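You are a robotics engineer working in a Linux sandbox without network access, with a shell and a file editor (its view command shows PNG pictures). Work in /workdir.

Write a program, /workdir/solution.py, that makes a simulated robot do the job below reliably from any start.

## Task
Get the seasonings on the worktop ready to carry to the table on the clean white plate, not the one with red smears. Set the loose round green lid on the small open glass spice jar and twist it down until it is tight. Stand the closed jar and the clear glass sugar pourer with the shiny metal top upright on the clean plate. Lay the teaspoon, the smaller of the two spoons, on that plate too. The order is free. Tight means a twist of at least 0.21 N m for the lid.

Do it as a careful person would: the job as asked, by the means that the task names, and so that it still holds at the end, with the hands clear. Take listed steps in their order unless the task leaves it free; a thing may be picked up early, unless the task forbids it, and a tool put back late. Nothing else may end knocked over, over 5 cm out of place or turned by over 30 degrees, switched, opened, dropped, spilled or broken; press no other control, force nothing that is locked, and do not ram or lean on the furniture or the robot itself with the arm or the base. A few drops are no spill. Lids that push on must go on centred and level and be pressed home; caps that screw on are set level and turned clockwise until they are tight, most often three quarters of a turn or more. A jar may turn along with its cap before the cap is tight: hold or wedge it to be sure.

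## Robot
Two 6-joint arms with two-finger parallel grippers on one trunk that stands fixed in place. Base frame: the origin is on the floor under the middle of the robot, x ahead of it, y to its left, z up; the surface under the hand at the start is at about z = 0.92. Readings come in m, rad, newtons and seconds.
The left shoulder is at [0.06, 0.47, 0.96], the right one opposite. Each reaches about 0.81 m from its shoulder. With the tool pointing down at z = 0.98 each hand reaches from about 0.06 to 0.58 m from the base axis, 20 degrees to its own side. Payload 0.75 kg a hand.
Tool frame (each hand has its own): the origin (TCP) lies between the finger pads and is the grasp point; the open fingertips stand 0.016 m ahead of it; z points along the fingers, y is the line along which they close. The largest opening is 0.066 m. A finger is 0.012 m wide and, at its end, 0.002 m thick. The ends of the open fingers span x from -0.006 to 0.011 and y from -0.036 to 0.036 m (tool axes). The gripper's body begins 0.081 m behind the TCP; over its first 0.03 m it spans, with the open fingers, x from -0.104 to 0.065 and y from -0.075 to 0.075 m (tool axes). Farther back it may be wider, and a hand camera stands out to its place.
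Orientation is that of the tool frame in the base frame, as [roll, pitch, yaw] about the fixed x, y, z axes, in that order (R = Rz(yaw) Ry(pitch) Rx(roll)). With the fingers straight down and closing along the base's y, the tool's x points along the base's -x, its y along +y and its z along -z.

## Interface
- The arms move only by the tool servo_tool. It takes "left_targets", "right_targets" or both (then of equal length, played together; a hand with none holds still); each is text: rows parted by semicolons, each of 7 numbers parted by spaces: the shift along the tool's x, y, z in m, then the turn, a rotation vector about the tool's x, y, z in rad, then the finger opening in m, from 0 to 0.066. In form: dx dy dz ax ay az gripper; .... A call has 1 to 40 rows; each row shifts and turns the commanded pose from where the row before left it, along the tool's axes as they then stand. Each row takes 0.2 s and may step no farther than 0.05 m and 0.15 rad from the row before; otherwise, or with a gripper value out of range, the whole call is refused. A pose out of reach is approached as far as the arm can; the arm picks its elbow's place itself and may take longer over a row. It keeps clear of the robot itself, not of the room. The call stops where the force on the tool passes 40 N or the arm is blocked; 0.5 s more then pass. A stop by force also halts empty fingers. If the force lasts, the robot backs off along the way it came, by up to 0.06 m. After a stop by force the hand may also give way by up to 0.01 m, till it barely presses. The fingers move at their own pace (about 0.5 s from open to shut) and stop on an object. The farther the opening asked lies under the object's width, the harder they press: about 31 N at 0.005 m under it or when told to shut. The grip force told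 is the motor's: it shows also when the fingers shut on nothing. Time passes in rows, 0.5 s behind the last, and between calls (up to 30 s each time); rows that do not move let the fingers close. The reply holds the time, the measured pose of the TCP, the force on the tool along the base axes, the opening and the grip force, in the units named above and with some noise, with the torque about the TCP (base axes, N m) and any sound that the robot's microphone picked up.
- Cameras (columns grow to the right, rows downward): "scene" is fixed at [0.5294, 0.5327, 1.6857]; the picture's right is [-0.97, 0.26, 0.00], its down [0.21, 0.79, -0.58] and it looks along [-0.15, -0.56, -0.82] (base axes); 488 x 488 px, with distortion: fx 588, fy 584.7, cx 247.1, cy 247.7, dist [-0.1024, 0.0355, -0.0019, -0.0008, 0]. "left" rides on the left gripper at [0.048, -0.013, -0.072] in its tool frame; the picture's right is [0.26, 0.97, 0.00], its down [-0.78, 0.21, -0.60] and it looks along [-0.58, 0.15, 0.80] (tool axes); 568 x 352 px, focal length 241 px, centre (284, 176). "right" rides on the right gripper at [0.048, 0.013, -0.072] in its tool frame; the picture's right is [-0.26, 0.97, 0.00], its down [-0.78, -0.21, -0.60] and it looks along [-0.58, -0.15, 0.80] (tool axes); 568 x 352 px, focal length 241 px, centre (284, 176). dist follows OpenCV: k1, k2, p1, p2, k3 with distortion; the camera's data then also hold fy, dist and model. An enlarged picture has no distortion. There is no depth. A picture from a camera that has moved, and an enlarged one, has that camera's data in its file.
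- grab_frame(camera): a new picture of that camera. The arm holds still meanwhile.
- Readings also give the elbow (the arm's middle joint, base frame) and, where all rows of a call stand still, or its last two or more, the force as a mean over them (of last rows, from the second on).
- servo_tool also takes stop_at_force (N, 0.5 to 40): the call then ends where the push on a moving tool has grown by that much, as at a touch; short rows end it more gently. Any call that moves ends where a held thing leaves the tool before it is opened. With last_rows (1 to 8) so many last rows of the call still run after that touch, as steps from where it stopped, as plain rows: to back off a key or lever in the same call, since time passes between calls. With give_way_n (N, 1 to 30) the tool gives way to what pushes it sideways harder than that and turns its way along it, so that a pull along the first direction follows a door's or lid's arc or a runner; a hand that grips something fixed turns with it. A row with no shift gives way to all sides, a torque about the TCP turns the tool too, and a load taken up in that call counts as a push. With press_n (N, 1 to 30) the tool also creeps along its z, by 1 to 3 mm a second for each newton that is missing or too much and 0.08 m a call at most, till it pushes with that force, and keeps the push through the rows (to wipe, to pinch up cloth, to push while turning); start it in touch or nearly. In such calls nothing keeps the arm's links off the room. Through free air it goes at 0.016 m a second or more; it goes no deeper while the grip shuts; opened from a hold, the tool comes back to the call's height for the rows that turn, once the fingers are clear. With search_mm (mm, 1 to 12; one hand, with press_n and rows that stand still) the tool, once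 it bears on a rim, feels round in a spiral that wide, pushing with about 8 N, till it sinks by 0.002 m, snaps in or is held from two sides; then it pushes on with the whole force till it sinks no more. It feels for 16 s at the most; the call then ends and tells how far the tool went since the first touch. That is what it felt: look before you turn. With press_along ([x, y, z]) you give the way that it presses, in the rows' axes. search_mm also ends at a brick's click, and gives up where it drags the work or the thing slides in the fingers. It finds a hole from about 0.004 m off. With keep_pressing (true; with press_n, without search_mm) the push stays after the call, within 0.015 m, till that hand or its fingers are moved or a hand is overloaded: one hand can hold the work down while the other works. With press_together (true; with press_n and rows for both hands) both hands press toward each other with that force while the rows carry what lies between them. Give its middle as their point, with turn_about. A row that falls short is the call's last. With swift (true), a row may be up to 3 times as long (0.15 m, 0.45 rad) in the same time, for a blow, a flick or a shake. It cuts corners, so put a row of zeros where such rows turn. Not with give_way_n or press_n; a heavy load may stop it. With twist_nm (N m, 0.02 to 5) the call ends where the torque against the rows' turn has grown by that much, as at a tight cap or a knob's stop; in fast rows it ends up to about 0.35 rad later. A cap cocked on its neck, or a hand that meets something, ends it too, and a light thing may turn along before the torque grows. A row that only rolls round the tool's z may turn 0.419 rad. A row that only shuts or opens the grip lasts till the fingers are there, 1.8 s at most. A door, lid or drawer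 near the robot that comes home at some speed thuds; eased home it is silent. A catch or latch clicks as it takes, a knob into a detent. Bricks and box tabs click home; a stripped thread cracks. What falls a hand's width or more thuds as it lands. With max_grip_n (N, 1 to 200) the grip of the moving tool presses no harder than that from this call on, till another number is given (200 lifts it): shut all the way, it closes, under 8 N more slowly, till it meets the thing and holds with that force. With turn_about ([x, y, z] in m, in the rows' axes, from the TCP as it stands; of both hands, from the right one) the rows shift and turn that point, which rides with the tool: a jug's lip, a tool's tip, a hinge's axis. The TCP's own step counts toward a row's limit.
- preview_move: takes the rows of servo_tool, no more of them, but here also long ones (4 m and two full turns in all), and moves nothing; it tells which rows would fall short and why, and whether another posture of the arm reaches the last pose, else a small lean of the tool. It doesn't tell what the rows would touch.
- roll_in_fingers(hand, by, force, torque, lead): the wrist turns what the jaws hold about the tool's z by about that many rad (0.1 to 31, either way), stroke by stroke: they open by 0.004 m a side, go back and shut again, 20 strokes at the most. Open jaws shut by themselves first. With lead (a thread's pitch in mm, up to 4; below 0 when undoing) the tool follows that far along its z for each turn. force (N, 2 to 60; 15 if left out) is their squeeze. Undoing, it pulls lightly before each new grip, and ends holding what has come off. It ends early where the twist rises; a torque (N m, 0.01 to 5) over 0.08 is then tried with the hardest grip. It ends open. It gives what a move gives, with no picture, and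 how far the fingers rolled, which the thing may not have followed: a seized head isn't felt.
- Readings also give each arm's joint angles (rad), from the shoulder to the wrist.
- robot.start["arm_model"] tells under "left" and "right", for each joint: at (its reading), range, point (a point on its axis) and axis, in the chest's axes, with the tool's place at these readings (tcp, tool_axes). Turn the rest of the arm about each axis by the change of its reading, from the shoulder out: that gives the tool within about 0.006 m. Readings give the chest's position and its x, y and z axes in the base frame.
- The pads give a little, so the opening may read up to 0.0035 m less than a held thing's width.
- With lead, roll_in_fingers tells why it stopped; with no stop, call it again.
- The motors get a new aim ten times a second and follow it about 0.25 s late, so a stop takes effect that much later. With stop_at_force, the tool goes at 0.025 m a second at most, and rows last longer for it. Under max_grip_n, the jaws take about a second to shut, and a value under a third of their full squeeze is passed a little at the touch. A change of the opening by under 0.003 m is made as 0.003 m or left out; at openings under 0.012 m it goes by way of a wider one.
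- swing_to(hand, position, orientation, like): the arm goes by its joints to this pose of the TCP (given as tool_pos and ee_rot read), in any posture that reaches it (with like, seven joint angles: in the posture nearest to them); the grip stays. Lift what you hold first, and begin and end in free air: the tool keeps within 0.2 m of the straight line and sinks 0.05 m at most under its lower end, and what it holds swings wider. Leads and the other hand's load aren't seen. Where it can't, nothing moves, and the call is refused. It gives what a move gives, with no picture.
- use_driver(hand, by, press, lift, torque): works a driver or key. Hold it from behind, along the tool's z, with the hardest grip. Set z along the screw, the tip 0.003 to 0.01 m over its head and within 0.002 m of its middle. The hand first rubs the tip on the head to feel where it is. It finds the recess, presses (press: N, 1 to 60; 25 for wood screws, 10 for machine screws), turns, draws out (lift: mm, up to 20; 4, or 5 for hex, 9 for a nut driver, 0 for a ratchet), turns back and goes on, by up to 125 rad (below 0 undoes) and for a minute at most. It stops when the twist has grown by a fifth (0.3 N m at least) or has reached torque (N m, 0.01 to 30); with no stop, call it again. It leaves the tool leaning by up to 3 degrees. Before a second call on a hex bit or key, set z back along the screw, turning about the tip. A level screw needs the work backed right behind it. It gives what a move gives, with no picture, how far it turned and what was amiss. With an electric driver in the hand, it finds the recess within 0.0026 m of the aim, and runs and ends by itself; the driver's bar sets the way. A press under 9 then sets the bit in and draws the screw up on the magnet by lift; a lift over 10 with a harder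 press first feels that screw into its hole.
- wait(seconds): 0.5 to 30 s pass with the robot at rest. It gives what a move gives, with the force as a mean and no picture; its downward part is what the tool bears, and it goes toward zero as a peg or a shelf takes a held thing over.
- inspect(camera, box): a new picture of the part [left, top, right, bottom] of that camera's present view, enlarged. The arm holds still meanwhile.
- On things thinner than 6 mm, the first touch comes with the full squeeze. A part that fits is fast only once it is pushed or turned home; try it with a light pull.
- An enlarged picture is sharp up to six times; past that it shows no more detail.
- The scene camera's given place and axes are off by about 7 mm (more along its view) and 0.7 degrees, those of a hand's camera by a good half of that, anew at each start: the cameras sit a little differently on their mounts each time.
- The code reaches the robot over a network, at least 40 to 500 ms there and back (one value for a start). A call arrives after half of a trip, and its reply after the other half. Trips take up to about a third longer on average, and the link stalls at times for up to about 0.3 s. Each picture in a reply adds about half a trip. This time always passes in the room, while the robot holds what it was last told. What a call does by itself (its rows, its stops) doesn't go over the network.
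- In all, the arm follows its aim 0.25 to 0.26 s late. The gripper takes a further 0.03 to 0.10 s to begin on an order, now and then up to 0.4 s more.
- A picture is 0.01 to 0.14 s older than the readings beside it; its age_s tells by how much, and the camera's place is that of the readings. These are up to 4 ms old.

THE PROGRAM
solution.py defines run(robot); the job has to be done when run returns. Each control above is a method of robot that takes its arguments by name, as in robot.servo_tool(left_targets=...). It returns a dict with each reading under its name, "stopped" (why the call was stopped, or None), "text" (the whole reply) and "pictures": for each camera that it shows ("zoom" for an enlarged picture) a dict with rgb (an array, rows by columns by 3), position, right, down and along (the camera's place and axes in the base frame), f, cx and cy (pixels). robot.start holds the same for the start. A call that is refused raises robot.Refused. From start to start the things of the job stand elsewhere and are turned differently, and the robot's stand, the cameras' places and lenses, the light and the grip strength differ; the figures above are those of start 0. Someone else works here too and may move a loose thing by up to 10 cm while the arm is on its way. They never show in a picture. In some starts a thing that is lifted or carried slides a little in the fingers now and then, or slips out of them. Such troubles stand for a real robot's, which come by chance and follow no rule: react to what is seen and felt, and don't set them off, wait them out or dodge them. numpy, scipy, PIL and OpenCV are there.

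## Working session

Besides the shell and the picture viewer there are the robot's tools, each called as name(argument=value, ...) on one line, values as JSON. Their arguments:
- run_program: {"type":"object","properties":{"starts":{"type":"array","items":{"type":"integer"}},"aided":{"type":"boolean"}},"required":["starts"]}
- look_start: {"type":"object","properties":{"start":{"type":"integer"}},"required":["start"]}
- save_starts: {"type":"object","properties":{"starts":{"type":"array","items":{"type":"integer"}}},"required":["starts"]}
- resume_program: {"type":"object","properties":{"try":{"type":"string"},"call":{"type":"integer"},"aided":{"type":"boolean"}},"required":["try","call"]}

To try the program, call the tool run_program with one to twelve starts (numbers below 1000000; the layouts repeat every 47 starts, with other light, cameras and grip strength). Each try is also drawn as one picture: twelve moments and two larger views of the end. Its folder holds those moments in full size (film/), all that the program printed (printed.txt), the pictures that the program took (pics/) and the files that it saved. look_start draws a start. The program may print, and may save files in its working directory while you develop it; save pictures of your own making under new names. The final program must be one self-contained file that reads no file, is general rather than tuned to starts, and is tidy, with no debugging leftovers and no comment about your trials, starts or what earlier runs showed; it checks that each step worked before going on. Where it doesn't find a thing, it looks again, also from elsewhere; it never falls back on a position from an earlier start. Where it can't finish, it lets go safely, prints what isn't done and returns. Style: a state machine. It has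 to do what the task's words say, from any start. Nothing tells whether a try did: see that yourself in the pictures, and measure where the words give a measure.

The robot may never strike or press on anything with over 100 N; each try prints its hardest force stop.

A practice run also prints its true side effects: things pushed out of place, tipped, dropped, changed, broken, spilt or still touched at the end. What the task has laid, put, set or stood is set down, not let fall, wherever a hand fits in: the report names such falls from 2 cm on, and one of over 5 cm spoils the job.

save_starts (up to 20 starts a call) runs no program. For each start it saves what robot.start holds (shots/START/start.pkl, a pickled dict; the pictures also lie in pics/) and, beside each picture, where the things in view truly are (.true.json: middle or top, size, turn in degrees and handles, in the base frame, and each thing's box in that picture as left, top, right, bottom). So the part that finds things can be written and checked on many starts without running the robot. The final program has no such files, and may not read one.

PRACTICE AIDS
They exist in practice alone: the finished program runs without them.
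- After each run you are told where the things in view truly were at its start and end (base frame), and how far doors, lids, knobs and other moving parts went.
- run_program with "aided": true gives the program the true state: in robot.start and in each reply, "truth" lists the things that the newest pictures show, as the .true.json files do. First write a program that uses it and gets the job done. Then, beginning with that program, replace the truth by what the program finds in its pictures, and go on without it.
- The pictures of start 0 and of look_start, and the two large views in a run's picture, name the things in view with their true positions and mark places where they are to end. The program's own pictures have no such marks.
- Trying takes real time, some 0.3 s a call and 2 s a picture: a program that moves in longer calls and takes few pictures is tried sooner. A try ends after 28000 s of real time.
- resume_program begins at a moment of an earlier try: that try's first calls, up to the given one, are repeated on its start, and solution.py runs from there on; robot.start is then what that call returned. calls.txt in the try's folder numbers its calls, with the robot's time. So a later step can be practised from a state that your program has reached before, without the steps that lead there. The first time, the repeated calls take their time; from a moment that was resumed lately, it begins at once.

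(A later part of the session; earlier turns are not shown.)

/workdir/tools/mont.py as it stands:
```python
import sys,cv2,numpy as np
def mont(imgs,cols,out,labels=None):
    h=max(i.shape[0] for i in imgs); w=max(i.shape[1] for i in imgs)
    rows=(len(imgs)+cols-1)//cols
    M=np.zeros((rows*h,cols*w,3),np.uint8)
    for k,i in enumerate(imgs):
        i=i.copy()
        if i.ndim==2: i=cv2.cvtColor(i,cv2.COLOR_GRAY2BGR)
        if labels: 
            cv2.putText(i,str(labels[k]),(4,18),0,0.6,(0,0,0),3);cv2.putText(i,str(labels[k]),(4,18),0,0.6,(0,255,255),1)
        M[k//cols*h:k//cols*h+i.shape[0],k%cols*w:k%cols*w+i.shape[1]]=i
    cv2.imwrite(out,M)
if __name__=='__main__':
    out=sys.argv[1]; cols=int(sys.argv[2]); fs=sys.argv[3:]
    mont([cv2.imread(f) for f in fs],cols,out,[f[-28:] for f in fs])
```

run_program(starts=[0], aided=true)

```text
start 0: the program ran to its end; ended at 22 s after 20 calls; force stops 0; side effects: none; picture: runs/003_start0/film.png
truly, at the start (base frame, m): teaspoon middle [0.31, 0.016, 0.927], turned -63.0 degrees; side plate middle [0.361, 0.231, 0.93], turned -5.0 degrees; spice jar middle [0.455, -0.022, 0.97], turned 91.0 degrees; sugar pourer middle [0.57, 0.005, 0.987], turned 37.0 degrees; lid middle [0.43, -0.25, 0.929], turned -90.0 degrees; coffee tin lid middle [0.605, -0.145, 0.988], turned -90.0 degrees; dishwasher tablet middle [0.547, -0.242, 0.931], turned -86.0 degrees; ground coffee tin middle [0.605, -0.145, 0.955], turned -90.0 degrees; tumbler middle [0.555, 0.295, 0.966], turned -90.0 degrees; dishwasher tablet middle [0.546, -0.283, 0.931], turned -96.0 degrees; mug middle [0.598, 0.175, 0.967], turned 155.0 degrees; tablet dish middle [0.565, -0.28, 0.934], turned -90.0 degrees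; dishwasher tablet middle [0.585, -0.26, 0.931], turned -82.0 degrees; dishwasher tablet middle [0.582, -0.312, 0.931], turned -102.0 degrees
truly, at the end (base frame, m): teaspoon middle [0.31, 0.016, 0.927], turned -63.0 degrees; side plate middle [0.361, 0.231, 0.93], turned -5.0 degrees; spice jar middle [0.455, -0.022, 0.97], turned 91.0 degrees; sugar pourer middle [0.57, 0.005, 0.987], turned 37.0 degrees; mug middle [0.598, 0.175, 0.967], turned 155.0 degrees; lid middle [0.43, -0.25, 0.929], turned -90.0 degrees; tumbler middle [0.555, 0.295, 0.966], turned -90.0 degrees; kitchen scale tare button middle [0.699, 0.08, 0.939], slid to -0.0 (shut 0.0, open 0.002); coffee tin lid middle [0.605, -0.145, 0.988], turned -90.0 degrees; ground coffee tin middle [0.605, -0.145, 0.955], turned -90.0 degrees; dishwasher tablet middle [0.546, -0.283, 0.931], turned -96.0 degrees; dishwasher tablet middle [0.547, -0.242, 0.931], turned -86.0 degrees; tablet dish middle [0.565, -0.28, 0.934], turned -90.0 degrees; dishwasher tablet middle [0.582, -0.312, 0.931], turned -102.0 degrees; dishwasher tablet middle [0.585, -0.26, 0.931], turned -82.0 degrees; kettle switch middle [0.693, -0.143, 0.958], turned to 0.0 degrees (shut 0.0, open 14.0)
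truly, parts that move: left hot plate heat dial turns from 210 (shut) to 0 (open) degrees: 210 at the start, 210 to 210 on the way, 210 at the end; kettle switch turns from 0 (shut) to 14 (open) degrees: 0 at the start, 0 to 0 on the way, 0 at the end; kitchen scale tare button slides from 0 (shut) to 2 (open) mm: -0 at the start, -0 to -0 on the way, -0 at the end
ce: 0.1
left_joint angles: [0.555, -0.332, 0.0, 1.445, 0.01, 2.032, 0.559]
left_elbow: [0.0248, 0.4921, 1.2631]
right_tool_pos: [0.3022, -0.3003, 1.1428]
right_ee_rot: [-3.14, -0.022, -3.14]
right_contact_force: [-0.8, -1.2, -9.3]
right_torque: [0.27, -0.25, 0.03]
right_gripper_width: 0.066
right_gripper_force: 0.0
right_joint angles: [0.604, -0.164, 0.0, 1.477, 0.012, 1.85, 0.604]
right_elbow: [0.068, -0.464, 1.266]
right joints allow a turn about the tool's z of: [2.443, -3.665]
chest position: [0.0002, 0.0, 0.9601]
chest axes: [[1.0, 0.0, 0.0], [0.0, 1.0, 0.0], [0.0, 0.0, 1.0]]
err [ 0.0022 -0.0003 -0.0072] [-0.09  1.26  0.09]
--- go left [0.38, 0.15, 1.15] []
clock: 17.6
left_tool_pos: [0.3772, 0.1522, 1.1574]
left_ee_rot: [-3.136, 1.058, 2.271]
left_contact_force: [0.8, -1.8, 8.1]
left_torque: [0.27, 0.19, -0.1]
left_gripper_width: 0.066
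left_gripper_force: 0.0
left_joint angles: [0.73, -0.272, 0.0, 1.876, 0.269, 0.503, -0.307]
left_elbow: [0.042, 0.4859, 1.2651]
right_tool_pos: [0.3018, -0.3003, 1.1441]
right_ee_rot: [-3.14, -0.021, -3.14]
right_contact_force: [2.0, -0.2, -7.3]
right_torque: [0.25, -0.24, 0.05]
right_gripper_width: 0.066
right_gripper_force: 0.1
right_joint angles: [0.604, -0.166, 0.0, 1.473, 0.01, 1.852, 0.604]
right_elbow: [0.0681, -0.4651, 1.2659]
left joints allow a turn about the tool's z of: [2.618, -3.316]
chest position: [0.0002, 0.0, 0.9601]
chest axes: [[1.0, 0.0, 0.0], [0.0, 1.0, 0.0], [0.0, 0.0, 1.0]]
err [-0.0028  0.0022  0.0074] [-0.58 -0.28 -0.16]
--- g ['left']
taken
--- go left [0.48, 0.1, 1.1] []
clock: 20.3
left_tool_pos: [0.4754, 0.1004, 1.1009]
left_ee_rot: [3.133, 1.384, 2.342]
left_contact_force: [-11.6, 9.3, -0.7]
left_torque: [0.37, 0.24, 0.14]
left_gripper_width: 0.066
left_gripper_force: 0.1
left_joint angles: [0.693, 0.08, 0.0, 1.887, 2.71, 0.229, -2.742]
left_elbow: [0.1238, 0.4171, 1.254]
right_tool_pos: [0.302, -0.3005, 1.145]
right_ee_rot: [3.142, -0.019, -3.14]
right_contact_force: [3.4, 1.2, -5.7]
right_torque: [0.22, -0.22, 0.06]
right_gripper_width: 0.066
right_gripper_force: 0.1
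right_joint angles: [0.604, -0.166, 0.0, 1.471, 0.01, 1.854, 0.606]
right_elbow: [0.0668, -0.4651, 1.2661]
left joints allow a turn about the tool's z of: [0.349, -5.76]
chest position: [0.0002, 0.0, 0.9601]
chest axes: [[1.0, 0.0, 0.0], [0.0, 1.0, 0.0], [0.0, 0.0, 1.0]]
err [-0.0046  0.0004  0.0009] [ 0.56  0.43 -0.33]
--- g ['left']
taken
--- g ['zoom']
1.76 times; it has an f, cx and cy of its own
--- g ['scene']
taken
```

```bash
cd /workdir; ls -R runs/003_start0; head -c 9000 runs/003_start0/printed.txt | cut -c1-600; cat runs/003_start0/calls.txt | cut -c1-200
```

```text
runs/003_start0:
calls.txt
film
film.png
log.pkl
pics
printed.txt
solution.py

runs/003_start0/film:
00_0s.png
01_0s.png
02_7s.png
03_7s.png
04_14s.png
05_14s.png
06_20s.png
07_20s.png
08_22s.png
09_22s.png
10_22s.png
11_22s.png

runs/003_start0/pics:
000_left.json
000_left.png
000_right.json
000_right.png
000_scene.json
000_scene.png
001_zoom.json
001_zoom.png
002_zoom.json
002_zoom.png
003_zoom.json
003_zoom.png
004_zoom.json
004_zoom.png
005_zoom.json
005_zoom.png
009_right.json
009_right.png
011_right.json
011_right.png
013_right.json
013_right.png
018_left.json
018_left.png
021_left.json
021_left.png
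022_zoom.json
022_zoom.png
023_scene.json
023_scene.png
dict_keys(['stopped', 'text', 'clock', 'left_tool_pos', 'left_ee_rot', 'left_contact_force', 'left_torque', 'left_gripper_width', 'left_gripper_force', 'left_joint angles', 'left_elbow', 'right_tool_pos', 'right_ee_rot', 'right_contact_force', 'right_torque', 'right_gripper_width', 'right_gripper_force', 'right_joint angles', 'right_elbow', 'chest position', 'chest axes', 'truth', 'pictures', 'arm_model'])
[{'name': 'teaspoon', 'centre': [0.31, 0.016, 0.927], 'size': [0.14, 0.029, 0.014], 'yaw': -63.0, 'tilt': 0, 'foot_top_z': [0.92, 0.934], 'handles': [[0.301, 0.033, 0.927]]}, {'name': 'side plate', 'centre': [0.361, 0.231, 0.93], 'size': [0.2, 0.197, 0.02], 'yaw': -5.0, 'tilt': 0, 'foot_top_z': [0.92, 0.94]}, {'name': 'spice jar', 'centre': [0.455, -0.022, 0.97], 'size': [0.043, 0.043, 0.1], 'yaw': 91.0, 'tilt': 0, 'foot_top_z': [0.92, 1.02]}, {'name': 'sugar pourer', 'centre': [0.57, 0.005, 0.987], 'size': [0.068, 0.068, 0.135], 'yaw': 37.0, 'tilt': 0, 'foot_top_z': [0.92, 1.055]}, {'name': '
['Refused', 'start']
--- zoom spice jar ['zoom']
5.37 times; it has an f, cx and cy of its own
{'position': array([0.5294, 0.5327, 1.6857]), 'right': array([-0.9656,  0.2602,  0.    ]), 'down': array([ 0.2121,  0.787 , -0.5794]), 'along': array([-0.1507, -0.5594, -0.8151]), 'f': 3159.6, 'cx': 503.1, 'cy': 377.6, 'age_s': 0.132, 'rgb': (488, 488, 3)}
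--- zoom sugar pourer ['zoom']
5.35 times; it has an f, cx and cy of its own
{'position': array([0.5294, 0.5327, 1.6857]), 'right': array([-0.9656,  0.2602,  0.    ]), 'down': array([ 0.2121,  0.787 , -0.5794]), 'along': array([-0.1507, -0.5594, -0.8151]), 'f': 3145.0, 'cx': 895.5, 'cy': 252.5, 'age_s': 0.137, 'rgb': (488, 488, 3)}
--- zoom lid ['zoom']
5.32 times; it has an f, cx and cy of its own
{'position': array([0.5294, 0.5327, 1.6857]), 'right': array([-0.9656,  0.2602,  0.    ]), 'down': array([ 0.2121,  0.787 , -0.5794]), 'along': array([-0.1507, -0.5594, -0.8151]), 'f': 3127.6, 'cx': 566.1, 'cy': 834.3, 'age_s': 0.135, 'rgb': (488, 488, 3)}
--- zoom teaspoon ['zoom']
5.37 times; it has an f, cx and cy of its own
{'position': array([0.5294, 0.5327, 1.6857]), 'right': array([-0.9656,  0.2602,  0.    ]), 'down': array([ 0.2121,  0.787 , -0.5794]), 'along': array([-0.1507, -0.5594, -0.8151]), 'f': 3159.6, 'cx': -14.4, 'cy': 290.9, 'age_s': 0.13, 'rgb': (488, 488, 3)}
--- zoom side plate ['zoom']
2.78 times; it has an f, cx and cy of its own
{'position': array([0.5294, 0.5327, 1.6857]), 'right': array([-0.9656,  0.2602,  0.    ]), 'down': array([ 0.2121,  0.787 , -0.5794]), 'along': array([-0.1507, -0.5594, -0.8151]), 'f': 1636.9, 'cx': 70.6, 'cy': -96.3, 'age_s': 0.124, 'rgb': (488, 488, 3)}
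--- go left [0.25, 0.35, 1.2] []
clock: 4.8
left_tool_pos: [0.2541, 0.3474, 1.1963]
left_ee_rot: [-3.136, -0.005, -3.139]
left_contact_force: [10.2, -8.5, 11.5]
left_torque: [-0.15, -0.32, 0.06]
left_gripper_width: 0.066
left_gripper_force: 0.0
left_joint angles: [0.557, -0.325, 0.0, 1.438, 0.009, 2.03, 0.562]
left_elbow: [0.026, 0.491, 1.263]
right_tool_pos: [0.2824, -0.0685, 1.1335]
right_ee_rot: [-3.129, -0.007, -3.14]
right_contact_force: [3.2, 5.7, 3.6]
right_torque: [-0.12, 0.17, 0.08]
right_gripper_width: 0.066
right_gripper_force: 0.0
right_joint angles: [1.065, 0.497, 0.0, 0.597, 0.0, 2.063, 1.063]
right_elbow: [0.1551, -0.299, 1.1949]
left joints allow a turn about the tool's z of: [3.491, -2.443]
chest position: [0.0002, 0.0, 0.9601]
chest axes: [[1.0, 0.0, 0.0], [0.0, 1.0, 0.0], [0.0, 0.0, 1.0]]
err [ 0.0041 -0.0026 -0.0037] [-0.32  0.29  0.15]
--- go right [0.4, -0.25, 1.1] []
clock: 7.3
left_tool_pos: [0.253, 0.3485, 1.196]
left_ee_rot: [-3.136, -0.005, -3.141]
left_contact_force: [7.9, -7.0, 10.3]
left_torque: [0.0, -0.14, 0.08]
left_gripper_width: 0.066
left_gripper_force: 0.1
left_joint angles: [0.555, -0.33, 0.0, 1.442, 0.009, 2.032, 0.559]
left_elbow: [0.025, 0.4909, 1.263]
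right_tool_pos: [0.4024, -0.2459, 1.0919]
right_ee_rot: [-3.134, -0.023, 3.14]
right_contact_force: [17.9, 11.4, 10.9]
right_torque: [-0.31, 0.3, -0.07]
right_gripper_width: 0.066
right_gripper_force: 0.1
right_joint angles: [0.576, 0.199, 0.0, 1.206, 0.007, 1.759, 0.578]
right_elbow: [0.159, -0.4061, 1.2421]
right joints allow a turn about the tool's z of: [2.443, -3.491]
chest position: [0.0002, 0.0, 0.9601]
chest axes: [[1.0, 0.0, 0.0], [0.0, 1.0, 0.0], [0.0, 0.0, 1.0]]
err [ 0.0024  0.0041 -0.0081] [-0.43  1.32 -0.09]
--- g ['right']
taken
dict_keys(['stopped', 'text', 'taken', 'truth', 'pictures']) [{'name': 'teaspoon', 'centre': [0.31, 0.016, 0.927], 'size': [0.14, 0.029, 0.014], 'yaw': -63.0, 'tilt': 0, 'foot_top_z': [0.92, 0.934], 'handles': [[0.301, 0.033, 0.927]]}, {'name': 'side plate', 'centre': [0.361, 0.231, 0.93], 'size': [0.2, 0.197, 0.02], 'yaw': -5.0, 'tilt': 0, 'foot_top_z': [0.92, 0.94]}, {'name': 'spice jar', 'centre': [0.455, -0.022, 0.97], 'size': [0.043, 0.043, 0.1], 'yaw': 91.0, 'tilt': 0, 'foot_top_z': [0.92, 1.02]}, {'name': 'sugar pourer', 'centre': [0.57, 0.005, 0.987], 'size': [0.068, 0.068, 0.135], 'ya
--- go right [0.43, -0.25, 1.0] []
clock: 9.5
left_tool_pos: [0.2527, 0.3487, 1.1958]
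left_ee_rot: [-3.136, -0.007, -3.141]
left_contact_force: [7.6, -5.7, 8.1]
left_torque: [-0.03, -0.15, 0.07]
left_gripper_width: 0.066
left_gripper_force: 0.0
left_joint angles: [0.555, -0.33, 0.0, 1.443, 0.009, 2.032, 0.559]
left_elbow: [0.0248, 0.4921, 1.2631]
right_tool_pos: [0.4288, -0.2505, 1.0075]
right_ee_rot: [3.129, 0.007, -3.141]
right_contact_force: [2.2, 2.3, 6.7]
right_t
1 0.2 s inspect
2 0.7 s inspect
3 1.1 s inspect
4 1.6 s inspect
5 2.1 s inspect
6 4.8 s servo_tool
7 7.3 s servo_tool
8 7.7 s grab_frame
9 9.5 s servo_tool
10 9.8 s grab_frame
11 11.4 s servo_tool
12 11.7 s grab_frame
13 12.1 s preview_move
14 14.3 s servo_tool
15 17.6 s servo_tool
16 18.0 s grab_frame
17 20.3 s servo_tool
18 20.6 s grab_frame
19 21.2 s inspect
20 21.7 s grab_frame
```

```bash
cd /workdir; P=runs/003_start0/pics; python3 tools/mont.py view/a.png 3 $P/00{1,2,3,4,5}_zoom.png $P/023_scene.png;  python3 tools/mont.py view/b.png 3 $P/{009_right,011_right,013_right,018_left,021_left,022_zoom}.png; grep -A12 -e '--- pv' runs/003_start0/printed.txt | head -8; grep -e '^err' -e '^--- go' runs/003_start0/printed.txt
```

```text
--- pv []
right hand would fall short: row 1 (row 1: the arm is stretched; short by 0.234 m and 0.0 rad; no clear posture reaches the last pose from here)
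--- go right [0.3, -0.3, 1.15] []
clock: 14.3
left_tool_pos: [0.2522, 0.3491, 1.1955]
left_ee_rot: [-3.136, -0.007, -3.141]
left_contact_force: [6.2, -4.5, 5.2]
left_torque: [-0.01, -0.1, 0.07]
--- go left [0.25, 0.35, 1.2] []
err [ 0.0041 -0.0026 -0.0037] [-0.32  0.29  0.15]
--- go right [0.4, -0.25, 1.1] []
err [ 0.0024  0.0041 -0.0081] [-0.43  1.32 -0.09]
--- go right [0.43, -0.25, 1.0] []
err [-0.0012 -0.0005  0.0075] [ 0.72 -0.4   0.04]
--- go right [0.43, -0.25, 1.0] []
err [-0.0005 -0.0006  0.0048] [ 0.89 -0.29  0.09]
--- go right [0.3, -0.3, 1.15] []
err [ 0.0022 -0.0003 -0.0072] [-0.09  1.26  0.09]
--- go left [0.38, 0.15, 1.15] []
err [-0.0028  0.0022  0.0074] [-0.58 -0.28 -0.16]
--- go left [0.48, 0.1, 1.1] []
err [-0.0046  0.0004  0.0009] [ 0.56  0.43 -0.33]
```

View /workdir/view/a.png

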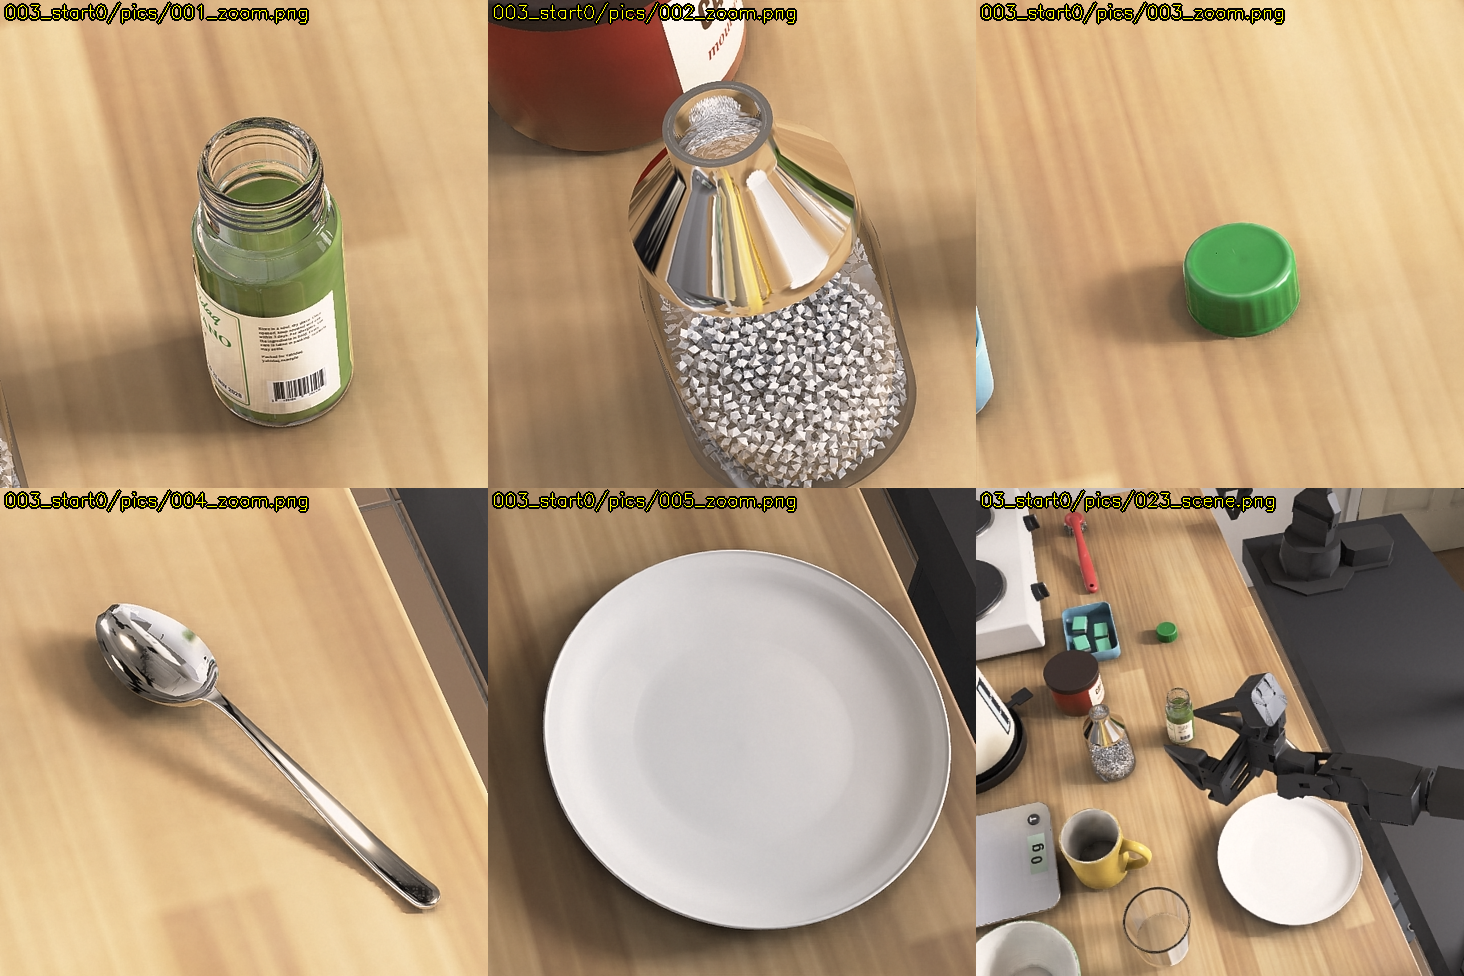

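View /workdir/view/b.png

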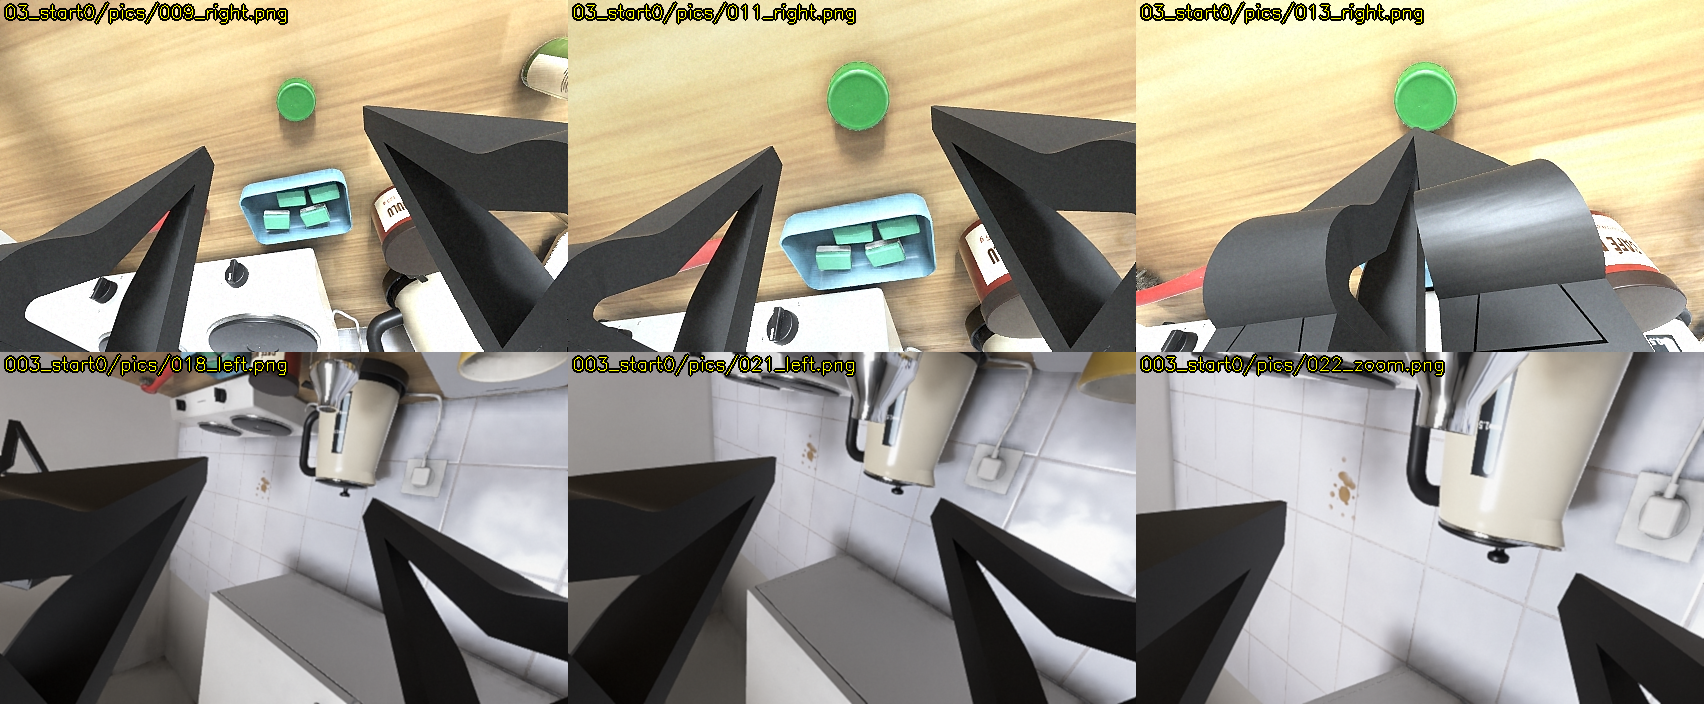

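```bash
cd /workdir
mkdir -p exp; cat > exp/common.py <<'E'
import numpy as np, pickle, cv2, time
from scipy.spatial.transform import Rotation as Rot
LOG=[]
SH={'left':np.array([0.06,0.47,0.96]),'right':np.array([0.06,-0.47,0.96])}
def pose(r,h):
    return np.array(r[h+'_tool_pos']), Rot.from_euler('xyz',r[h+'_ee_rot']).as_matrix()
def rows_to(p0,R0,p1,R1,g,step=0.03,ast=0.12):
    rv=Rot.from_matrix(R0.T@R1).as_rotvec()
    n=int(max(1,np.ceil(np.linalg.norm(p1-p0)/step),np.ceil(np.linalg.norm(rv)/ast)))
    out=[];R=R0
    for i in range(n):
        d=R.T@(p1-p0)/n
        out.append(' '.join('%.6f'%v for v in [*d,*(rv/n),g]))
        R=R@Rot.from_rotvec(rv/n).as_matrix()
    return '; '.join(out)
def ori(az,pitch,roll=0):
    R=np.diag([-1.,1,-1])
    return (Rot.from_euler('z',az,degrees=True)*Rot.from_euler('y',-pitch,degrees=True)*Rot.from_matrix(R)*Rot.from_euler('z',roll,degrees=True)).as_matrix()
def azim(h,p):
    return np.degrees(np.arctan2(p[1]-SH[h][1],p[0]-SH[h][0]))
def project(c,P):
    d=np.array(P)-c['position']; x=d@c['right']/(d@c['along']); y=d@c['down']/(d@c['along'])
    return c['cx']+c['f']*x,c['cy']+c['f']*y
class X:
    def __init__(s,robot):
        s.robot=robot; s.last=robot.start; s.cmd={h:pose(robot.start,h) for h in SH}; s.g={h:robot.start[h+'_gripper_width'] for h in SH}
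        LOG.append(('start',robot.start,None))
    def go(s,h,p,R,g=None,step=0.03,ast=0.12,hold=0,quiet=False,**kw):
        if g is None: g=s.g[h]
        s.g[h]=g
        p=np.array(p,float)
        rows=rows_to(*s.cmd[h],p,R,g,step,ast)+hold*('; 0 0 0 0 0 0 %.4f'%g)
        r=s.robot.servo_tool(**{h+'_targets':rows},**kw)
        s.cmd[h]=(p,R); s.last=r
        LOG.append(('go',r,(h,p,R)))
        pm,Rm=pose(r,h)
        if not quiet: print('t %.1f go'%r['clock'],h,np.round(p,4),'err mm',np.round((pm-p)*1e3,1),'deg',np.round(Rot.from_matrix(Rm@R.T).as_rotvec(degrees=True),2),'F',r[h+'_contact_force'],'T',r[h+'_torque'],'w',r[h+'_gripper_width'],r[h+'_gripper_force'],r['stopped'])
        return r
    def pic(s,cam,box=None):
        r=s.robot.grab_frame(camera=cam) if box is None else s.robot.inspect(camera=cam,box=[int(b) for b in box])
        LOG.append(('pic',r,(cam,box,s.last)))
        return list(r['pictures'].values())[0]
    def save(s): pickle.dump(LOG,open('log.pkl','wb'))
E
cat > exp/e2.py <<'E'
def run(robot):
    x=X(robot)
    x.go('left',[0.16,0.62,1.2],ori(0,0))
    x.go('right',[0.16,-0.62,1.2],ori(0,0))
    c=x.pic('scene')
    for P in [(0.33,-0.3),(0.5,-0.3),(0.33,-0.1),(0.5,-0.1),(0.33,0.1),(0.5,0.1),(0.33,0.3),(0.5,0.3)]:
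        u,v=project(c,[*P,0.92]); w=0.14*c['f']/np.linalg.norm(c['position']-[*P,0.92])
        u=np.clip(u,w,487-w); v=np.clip(v,w,487-w)
        x.pic('scene',[u-w,v-w,u+w,v+w])
    for h,sg in (('right',-1),('left',1)):
        L=[((0.33,0.3,1.2),0,0,0),((0.40,0.3,1.12),0,0,0),((0.40,0.15,1.12),0,0,0),((0.32,0.05,1.12),0,0,0),((0.32,0.15,1.22),0,0,0),
           ((0.36,0.15,1.12),0,0,40),((0.36,0.15,1.12),0,0,80),((0.36,0.15,1.12),0,0,0),((0.36,0.15,1.12),0,0,-40),((0.36,0.15,1.12),0,0,-80),((0.36,0.15,1.12),0,0,0),
           ((0.40,0.1,1.12),None,20,0),((0.45,0.05,1.12),None,35,0),((0.36,0.15,1.12),None,35,0),((0.36,0.15,1.12),None,0,0),((0.36,0.15,1.14),None,-15,0),((0.36,0.3,1.05),0,0,0),((0.33,0.3,1.2),0,0,0)]
        for p,az,pt,ro in L:
            p=np.array(p)*[1,sg,1]
            if az is None: az=azim(h,p)
            x.go(h,p,ori(az,pt,ro),hold=3)
            x.pic(h)
        x.go(h,[0.16,0.62*sg,1.2],ori(0,0))
    x.save()
E
cat exp/common.py exp/e2.py > solution.py
```

```text
(no output)
```

run_program(starts=[0,14,15], aided=true)

```text
start 0: the program ran to its end; ended at 132 s after 85 calls; force stops 0; side effects: none; picture: runs/004_start0/film.png
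truly, at the start (base frame, m): teaspoon middle [0.31, 0.016, 0.927], turned -63.0 degrees; side plate middle [0.361, 0.231, 0.93], turned -5.0 degrees; spice jar middle [0.455, -0.022, 0.97], turned 91.0 degrees; sugar pourer middle [0.57, 0.005, 0.987], turned 37.0 degrees; lid middle [0.43, -0.25, 0.929], turned -90.0 degrees; coffee tin lid middle [0.605, -0.145, 0.988], turned -90.0 degrees; dishwasher tablet middle [0.547, -0.242, 0.931], turned -86.0 degrees; ground coffee tin middle [0.605, -0.145, 0.955], turned -90.0 degrees; tumbler middle [0.555, 0.295, 0.966], turned -90.0 degrees; dishwasher tablet middle [0.546, -0.283, 0.931], turned -96.0 degrees; mug middle [0.598, 0.175, 0.967], turned 155.0 degrees; tablet dish middle [0.565, -0.28, 0.934], turned -90.0 degrees; dishwasher tablet middle [0.585, -0.26, 0.931], turned -82.0 degrees; dishwasher tablet middle [0.582, -0.312, 0.931], turned -102.0 degrees
truly, at the end (base frame, m): teaspoon middle [0.31, 0.016, 0.927], turned -63.0 degrees; side plate middle [0.361, 0.231, 0.93], turned -5.0 degrees; spice jar middle [0.455, -0.022, 0.97], turned 91.0 degrees; sugar pourer middle [0.57, 0.005, 0.987], turned 37.0 degrees; spoon middle [0.35, 0.55, 0.929], turned -90.0 degrees; dish brush middle [0.55, -0.53, 0.94], turned -88.0 degrees; mug middle [0.565, 0.485, 0.967], turned -55.0 degrees
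truly, parts that move: left hot plate heat dial turns from 210 (shut) to 0 (open) degrees: 210 at the start, 210 to 210 on the way, 210 at the end; kettle switch turns from 0 (shut) to 14 (open) degrees: 0 at the start, 0 to 0 on the way, 0 at the end; kitchen scale tare button slides from 0 (shut) to 2 (open) mm: -0 at the start, -0 to -0 on the way, -0 at the end; top drawer slides from 0 (shut) to 585 (open) mm: 0 at the start, 0 to 0 on the way, 0 at the end; kettle lid turns from 0 (shut) to 82 (open) degrees: -0 at the start, -0 to -0 on the way, -0 at the end
.5] deg [-0.89 -0.4   0.09] F [1.6, -1.9, 8.7] T [0.17, 0.45, -0.01] w 0.066 0.1 None
t 81.9 go left [0.4  0.15 1.12] err mm [2.3 2.2 2.8] deg [-0.44 -0.    0.02] F [-21.3, 20.0, -18.6] T [-0.33, -0.3, -0.08] w 0.066 0.1 None
t 84.2 go left [0.32 0.05 1.12] err mm [17.5 20.5  5.4] deg [-0.78 -0.52 -0.09] F [-3.1, 5.9, -0.9] T [-0.38, -0.16, -0.12] w 0.066 0.1 None
t 86.1 go left [0.32 0.15 1.22] err mm [ 19.4 -36.3 -63.9] deg [0.49 0.46 0.32] F [15.5, -20.2, 14.3] T [0.39, 0.31, 0.0] w 0.066 0.1 None
t 89.2 go left [0.36 0.15 1.12] err mm [ 17.4 -35.1 -63.8] deg [0.33 0.54 0.32] F [15.5, -18.2, 10.8] T [0.35, 0.24, 0.01] w 0.066 0.1 None
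t 92.3 go left [0.36 0.15 1.12] err mm [ 17.7 -34.6 -63.5] deg [0.45 0.41 0.61] F [4.7, -3.5, -0.5] T [-0.25, -0.04, 0.0] w 0.066 0.1 None
t 96.6 go left [0.36 0.15 1.12] err mm [ 18.1 -34.3 -63. ] deg [ 0.38  0.4  -0.09] F [10.8, -10.5, 4.8] T [0.05, 0.2, -0.06] w 0.066 0.1 None
t 99.8 go left [0.36 0.15 1.12] err mm [ 17.8 -34.2 -63.7] deg [ 0.39  0.48 -0.32] F [5.5, -4.4, -0.7] T [-0.18, -0.03, -0.04] w 0.066 0.1 None
t 102.9 go left [0.36 0.15 1.12] err mm [ 17.9 -34.4 -64.2] deg [0.31 0.45 0.02] F [17.1, -18.7, 10.8] T [0.43, 0.21, -0.01] w 0.066 0.1 None
t 107.2 go left [0.36 0.15 1.12] err mm [ 17.5 -33.8 -63.3] deg [0.32 0.4  0.61] F [0.9, -0.6, -3.1] T [-0.18, 0.03, 0.04] w 0.066 0.1 None
t 110.7 go left [0.4  0.1  1.12] err mm [ 18.  -34.4 -68.2] deg [0.86 0.68 0.03] F [16.3, -20.1, 9.0] T [0.38, 0.22, 0.01] w 0.066 0.1 None
t 113.3 go left [0.45 0.05 1.12] err mm [ 14.1 -30.1 -52.5] deg [-0.04  0.2  -0.07] F [-15.7, 17.6, -7.5] T [0.31, 0.34, -0.02] w 0.066 0.0 None
t 116.3 go left [0.36 0.15 1.12] err mm [ 18.4 -34.2 -63. ] deg [0.57 0.64 0.12] F [12.4, -13.0, 4.7] T [0.29, 0.41, 0.0] w 0.066 0.1 None
t 119.4 go left [0.36 0.15 1.12] err mm [ 14.6 -31.7 -53.1] deg [-0.56 -0.74  0.35] F [-16.5, 18.3, -12.3] T [-0.31, -0.32, 0.03] w 0.066 0.1 None
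t 121.3 go left [0.36 0.15 1.14] err mm [ 15.6 -33.2 -52.9] deg [-4.07 -3.68 -0.21] F [-1.7, 1.4, 2.2] T [-0.28, -0.38, 0.04] w 0.066 0.1 None
t 124.8 go left [0.36 0.3  1.05] err mm [ 19.4 -39.5 -73. ] deg [-2.9  -1.71 -0.25] F [15.0, -10.7, 2.9] T [0.18, 0.43, -0.03] w 0.066 0.0 None
t 127.8 go left [0.33 0.3  1.2 ] err mm [ 16.6 -30.3 -78.8] deg [-2.78 -1.55  0.05] F [1.0, 0.9, -10.1] T [-0.36, -0.31, -0.06] w 0.066 0.1 None
t 131.7 go left [0.16 0.62 1.2 ] err mm [ 12.1 -32.4 -97. ] deg [-4.33 -3.32 -0.16] F [-3.4, -4.1, 0.2] T [-0.43, 0.19, -0.05] w 0.066 0.1 None

start 14: the program ran to its end; ended at 114 s after 85 calls; force stops 0; side effects: none; picture: runs/004_start14/film.png
truly, at the start (base frame, m): teaspoon middle [0.38, -0.04, 0.927], turned -85.0 degrees; side plate middle [0.41, 0.15, 0.93], turned -90.0 degrees; spice jar middle [0.471, -0.073, 0.97], turned -8.0 degrees; sugar pourer middle [0.588, 0.019, 0.987], turned -167.0 degrees; lid middle [0.43, -0.25, 0.929], turned -90.0 degrees; coffee tin lid middle [0.605, -0.145, 0.988], turned -90.0 degrees; dishwasher tablet middle [0.547, -0.242, 0.931], turned -86.0 degrees; ground coffee tin middle [0.605, -0.145, 0.955], turned -90.0 degrees; tumbler middle [0.555, 0.295, 0.966], turned -90.0 degrees; dishwasher tablet middle [0.546, -0.283, 0.931], turned -96.0 degrees; mug middle [0.598, 0.175, 0.967], turned 155.0 degrees; tablet dish middle [0.565, -0.28, 0.934], turned -90.0 degrees; dishwasher tablet middle [0.585, -0.26, 0.931], turned -82.0 degrees; dishwasher tablet middle [0.582, -0.312, 0.931], turned -102.0 degrees; spoon middle [0.35, 0.55, 0.929], turned -90.0 degrees
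truly, at the end (base frame, m): teaspoon middle [0.38, -0.04, 0.927], turned -85.0 degrees; side plate middle [0.41, 0.15, 0.93], turned -90.0 degrees; spice jar middle [0.471, -0.073, 0.97], turned -8.0 degrees; sugar pourer middle [0.588, 0.019, 0.987], turned -167.0 degrees; spoon middle [0.35, 0.55, 0.929], turned -90.0 degrees; dish brush middle [0.55, -0.53, 0.94], turned -88.0 degrees; mug middle [0.565, 0.485, 0.967], turned -55.0 degrees
truly, parts that move: left hot plate heat dial turns from 210 (shut) to 0 (open) degrees: 210 at the start, 210 to 210 on the way, 210 at the end; kettle switch turns from 0 (shut) to 14 (open) degrees: 0 at the start, 0 to 0 on the way, 0 at the end; kettle lid turns from 0 (shut) to 82 (open) degrees: -0 at the start, -0 to -0 on the way, -0 at the end; kitchen scale tare button slides from 0 (shut) to 2 (open) mm: -0 at the start, -0 to -0 on the way, -0 at the end; top drawer slides from 0 (shut) to 585 (open) mm: 0 at the start, 0 to 0 on the way, 0 at the end
[-1.01 -0.52  0.02] F [0.8, -1.9, 6.9] T [0.09, 0.34, 0.01] w 0.066 0.0 None
t 70.8 go left [0.4  0.15 1.12] err mm [-1.7  2.9  2.7] deg [-0.49 -0.11 -0.09] F [-19.3, 18.4, -16.4] T [-0.27, -0.2, -0.07] w 0.066 0.0 None
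t 72.7 go left [0.32 0.05 1.12] err mm [ 4.9 11.2  2.1] deg [-0.38 -0.17 -0.21] F [-5.4, 9.9, -4.5] T [-0.31, -0.1, -0.11] w 0.066 0.0 None
t 74.2 go left [0.32 0.15 1.22] err mm [  6.3 -55.7 -74.3] deg [ 0.89  0.69 -0.04] F [13.2, -19.8, 10.5] T [-0.19, -0.1, -0.01] w 0.066 0.0 None
t 76.9 go left [0.36 0.15 1.12] err mm [  4.5 -53.4 -74.2] deg [ 0.8   0.9  -0.08] F [16.2, -22.1, 8.5] T [0.19, 0.17, 0.05] w 0.066 0.0 None
t 79.5 go left [0.36 0.15 1.12] err mm [  4.4 -52.  -73.9] deg [ 1.05  0.98 -0.01] F [8.3, -9.8, 2.0] T [0.16, 0.19, 0.03] w 0.066 0.1 None
t 83.5 go left [0.36 0.15 1.12] err mm [  5.1 -52.2 -73.5] deg [ 0.78  0.91 -0.5 ] F [5.7, -9.0, 1.2] T [0.06, -0.08, -0.05] w 0.066 0.1 None
t 86.1 go left [0.36 0.15 1.12] err mm [  4.7 -52.  -73.5] deg [ 0.88  0.96 -0.32] F [-0.2, 0.0, -4.7] T [0.06, -0.12, -0.02] w 0.066 0.0 None
t 88.8 go left [0.36 0.15 1.12] err mm [  4.8 -51.5 -71. ] deg [ 0.75  0.95 -0.32] F [3.2, -4.1, -0.4] T [0.3, 0.11, 0.0] w 0.066 0.0 None
t 92.7 go left [0.36 0.15 1.12] err mm [  5.8 -52.1 -71.2] deg [0.6  0.46 0.49] F [11.7, -12.7, 7.1] T [0.09, 0.25, 0.02] w 0.066 0.1 None
t 95.8 go left [0.4  0.1  1.12] err mm [  5.6 -53.5 -77.7] deg [1.36 0.98 0.07] F [16.2, -22.0, 8.0] T [0.31, 0.12, 0.07] w 0.066 0.2 None
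t 97.9 go left [0.45 0.05 1.12] err mm [  0.1 -49.9 -59.4] deg [-0.18 -0.07 -0.12] F [-7.0, 8.1, -2.0] T [0.24, 0.29, -0.02] w 0.066 0.0 None
t 100.4 go left [0.36 0.15 1.12] err mm [  6.  -51.3 -71.9] deg [ 0.82  0.79 -0.07] F [12.8, -13.8, 3.2] T [0.24, 0.28, 0.02] w 0.066 0.0 None
t 103.1 go left [0.36 0.15 1.12] err mm [  2.2 -49.5 -60. ] deg [-0.52 -0.62  0.23] F [-15.7, 17.3, -10.6] T [-0.21, -0.29, 0.1] w 0.066 0.0 None
t 104.6 go left [0.36 0.15 1.14] err mm [  3.3 -49.6 -64.9] deg [-2.86 -2.8  -0.19] F [-17.6, 19.3, -11.6] T [-0.17, -0.28, 0.08] w 0.066 0.1 None
t 107.7 go left [0.36 0.3  1.05] err mm [  7.5 -55.1 -81.6] deg [-2.62 -1.6  -0.3 ] F [9.4, -7.4, -1.0] T [-0.1, 0.01, -0.02] w 0.066 0.1 None
t 110.4 go left [0.33 0.3  1.2 ] err mm [  3.9 -46.6 -85.8] deg [-2.21 -1.32 -0.12] F [1.7, 0.2, -9.4] T [-0.26, -0.2, -0.06] w 0.066 0.1 None
t 113.9 go left [0.16 0.62 1.2 ] err mm [  -0.4  -48.8 -101. ] deg [-3.59 -3.2  -0.31] F [-4.7, -5.9, -7.9] T [0.14, -0.17, 0.03] w 0.066 0.1 None

start 15: the program crashed; ended at 0 s after 1 calls; force stops 0; side effects: none; picture: runs/004_start15/film.png
truly, at the start (base frame, m): teaspoon middle [0.302, -0.032, 0.927], turned -147.0 degrees; side plate middle [0.354, 0.19, 0.93], turned -84.0 degrees; spice jar middle [0.492, -0.049, 0.97], turned 8.0 degrees; sugar pourer middle [0.593, 0.014, 0.987], turned 84.0 degrees; lid middle [0.43, -0.25, 0.929], turned -90.0 degrees; coffee tin lid middle [0.605, -0.145, 0.988], turned -90.0 degrees; dishwasher tablet middle [0.547, -0.242, 0.931], turned -86.0 degrees; mug middle [0.598, 0.175, 0.967], turned 155.0 degrees; dishwasher tablet middle [0.546, -0.283, 0.931], turned -96.0 degrees; tumbler middle [0.555, 0.295, 0.966], turned -90.0 degrees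; ground coffee tin middle [0.605, -0.145, 0.955], turned -90.0 degrees; tablet dish middle [0.565, -0.28, 0.934], turned -90.0 degrees; dishwasher tablet middle [0.585, -0.26, 0.931], turned -82.0 degrees; dishwasher tablet middle [0.582, -0.312, 0.931], turned -102.0 degrees
truly, at the end (base frame, m): teaspoon middle [0.302, -0.032, 0.927], turned -147.0 degrees; side plate middle [0.354, 0.19, 0.93], turned -84.0 degrees; spice jar middle [0.492, -0.049, 0.97], turned 8.0 degrees; sugar pourer middle [0.593, 0.014, 0.987], turned 84.0 degrees; lid middle [0.43, -0.25, 0.929], turned -90.0 degrees; coffee tin lid middle [0.605, -0.145, 0.988], turned -90.0 degrees; dishwasher tablet middle [0.547, -0.242, 0.931], turned -86.0 degrees; mug middle [0.598, 0.175, 0.967], turned 155.0 degrees; dishwasher tablet middle [0.546, -0.283, 0.931], turned -96.0 degrees; tumbler middle [0.555, 0.295, 0.966], turned -90.0 degrees; ground coffee tin middle [0.605, -0.145, 0.955], turned -90.0 degrees; tablet dish middle [0.565, -0.28, 0.934], turned -90.0 degrees; dishwasher tablet middle [0.585, -0.26, 0.931], turned -82.0 degrees; dishwasher tablet middle [0.582, -0.312, 0.931], turned -102.0 degrees
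Traceback (most recent call last):
  File "solution.py", line 46, in run
    x.go('left',[0.16,0.62,1.2],ori(0,0))
    ~~~~^^^^^^^^^^^^^^^^^^^^^^^^^^^^^^^^^
  File "solution.py", line 33, in go
    r=s.robot.servo_tool(**{h+'_targets':rows},**kw)
Refused: 0.0661 is not a number from 0 to 0.066
```

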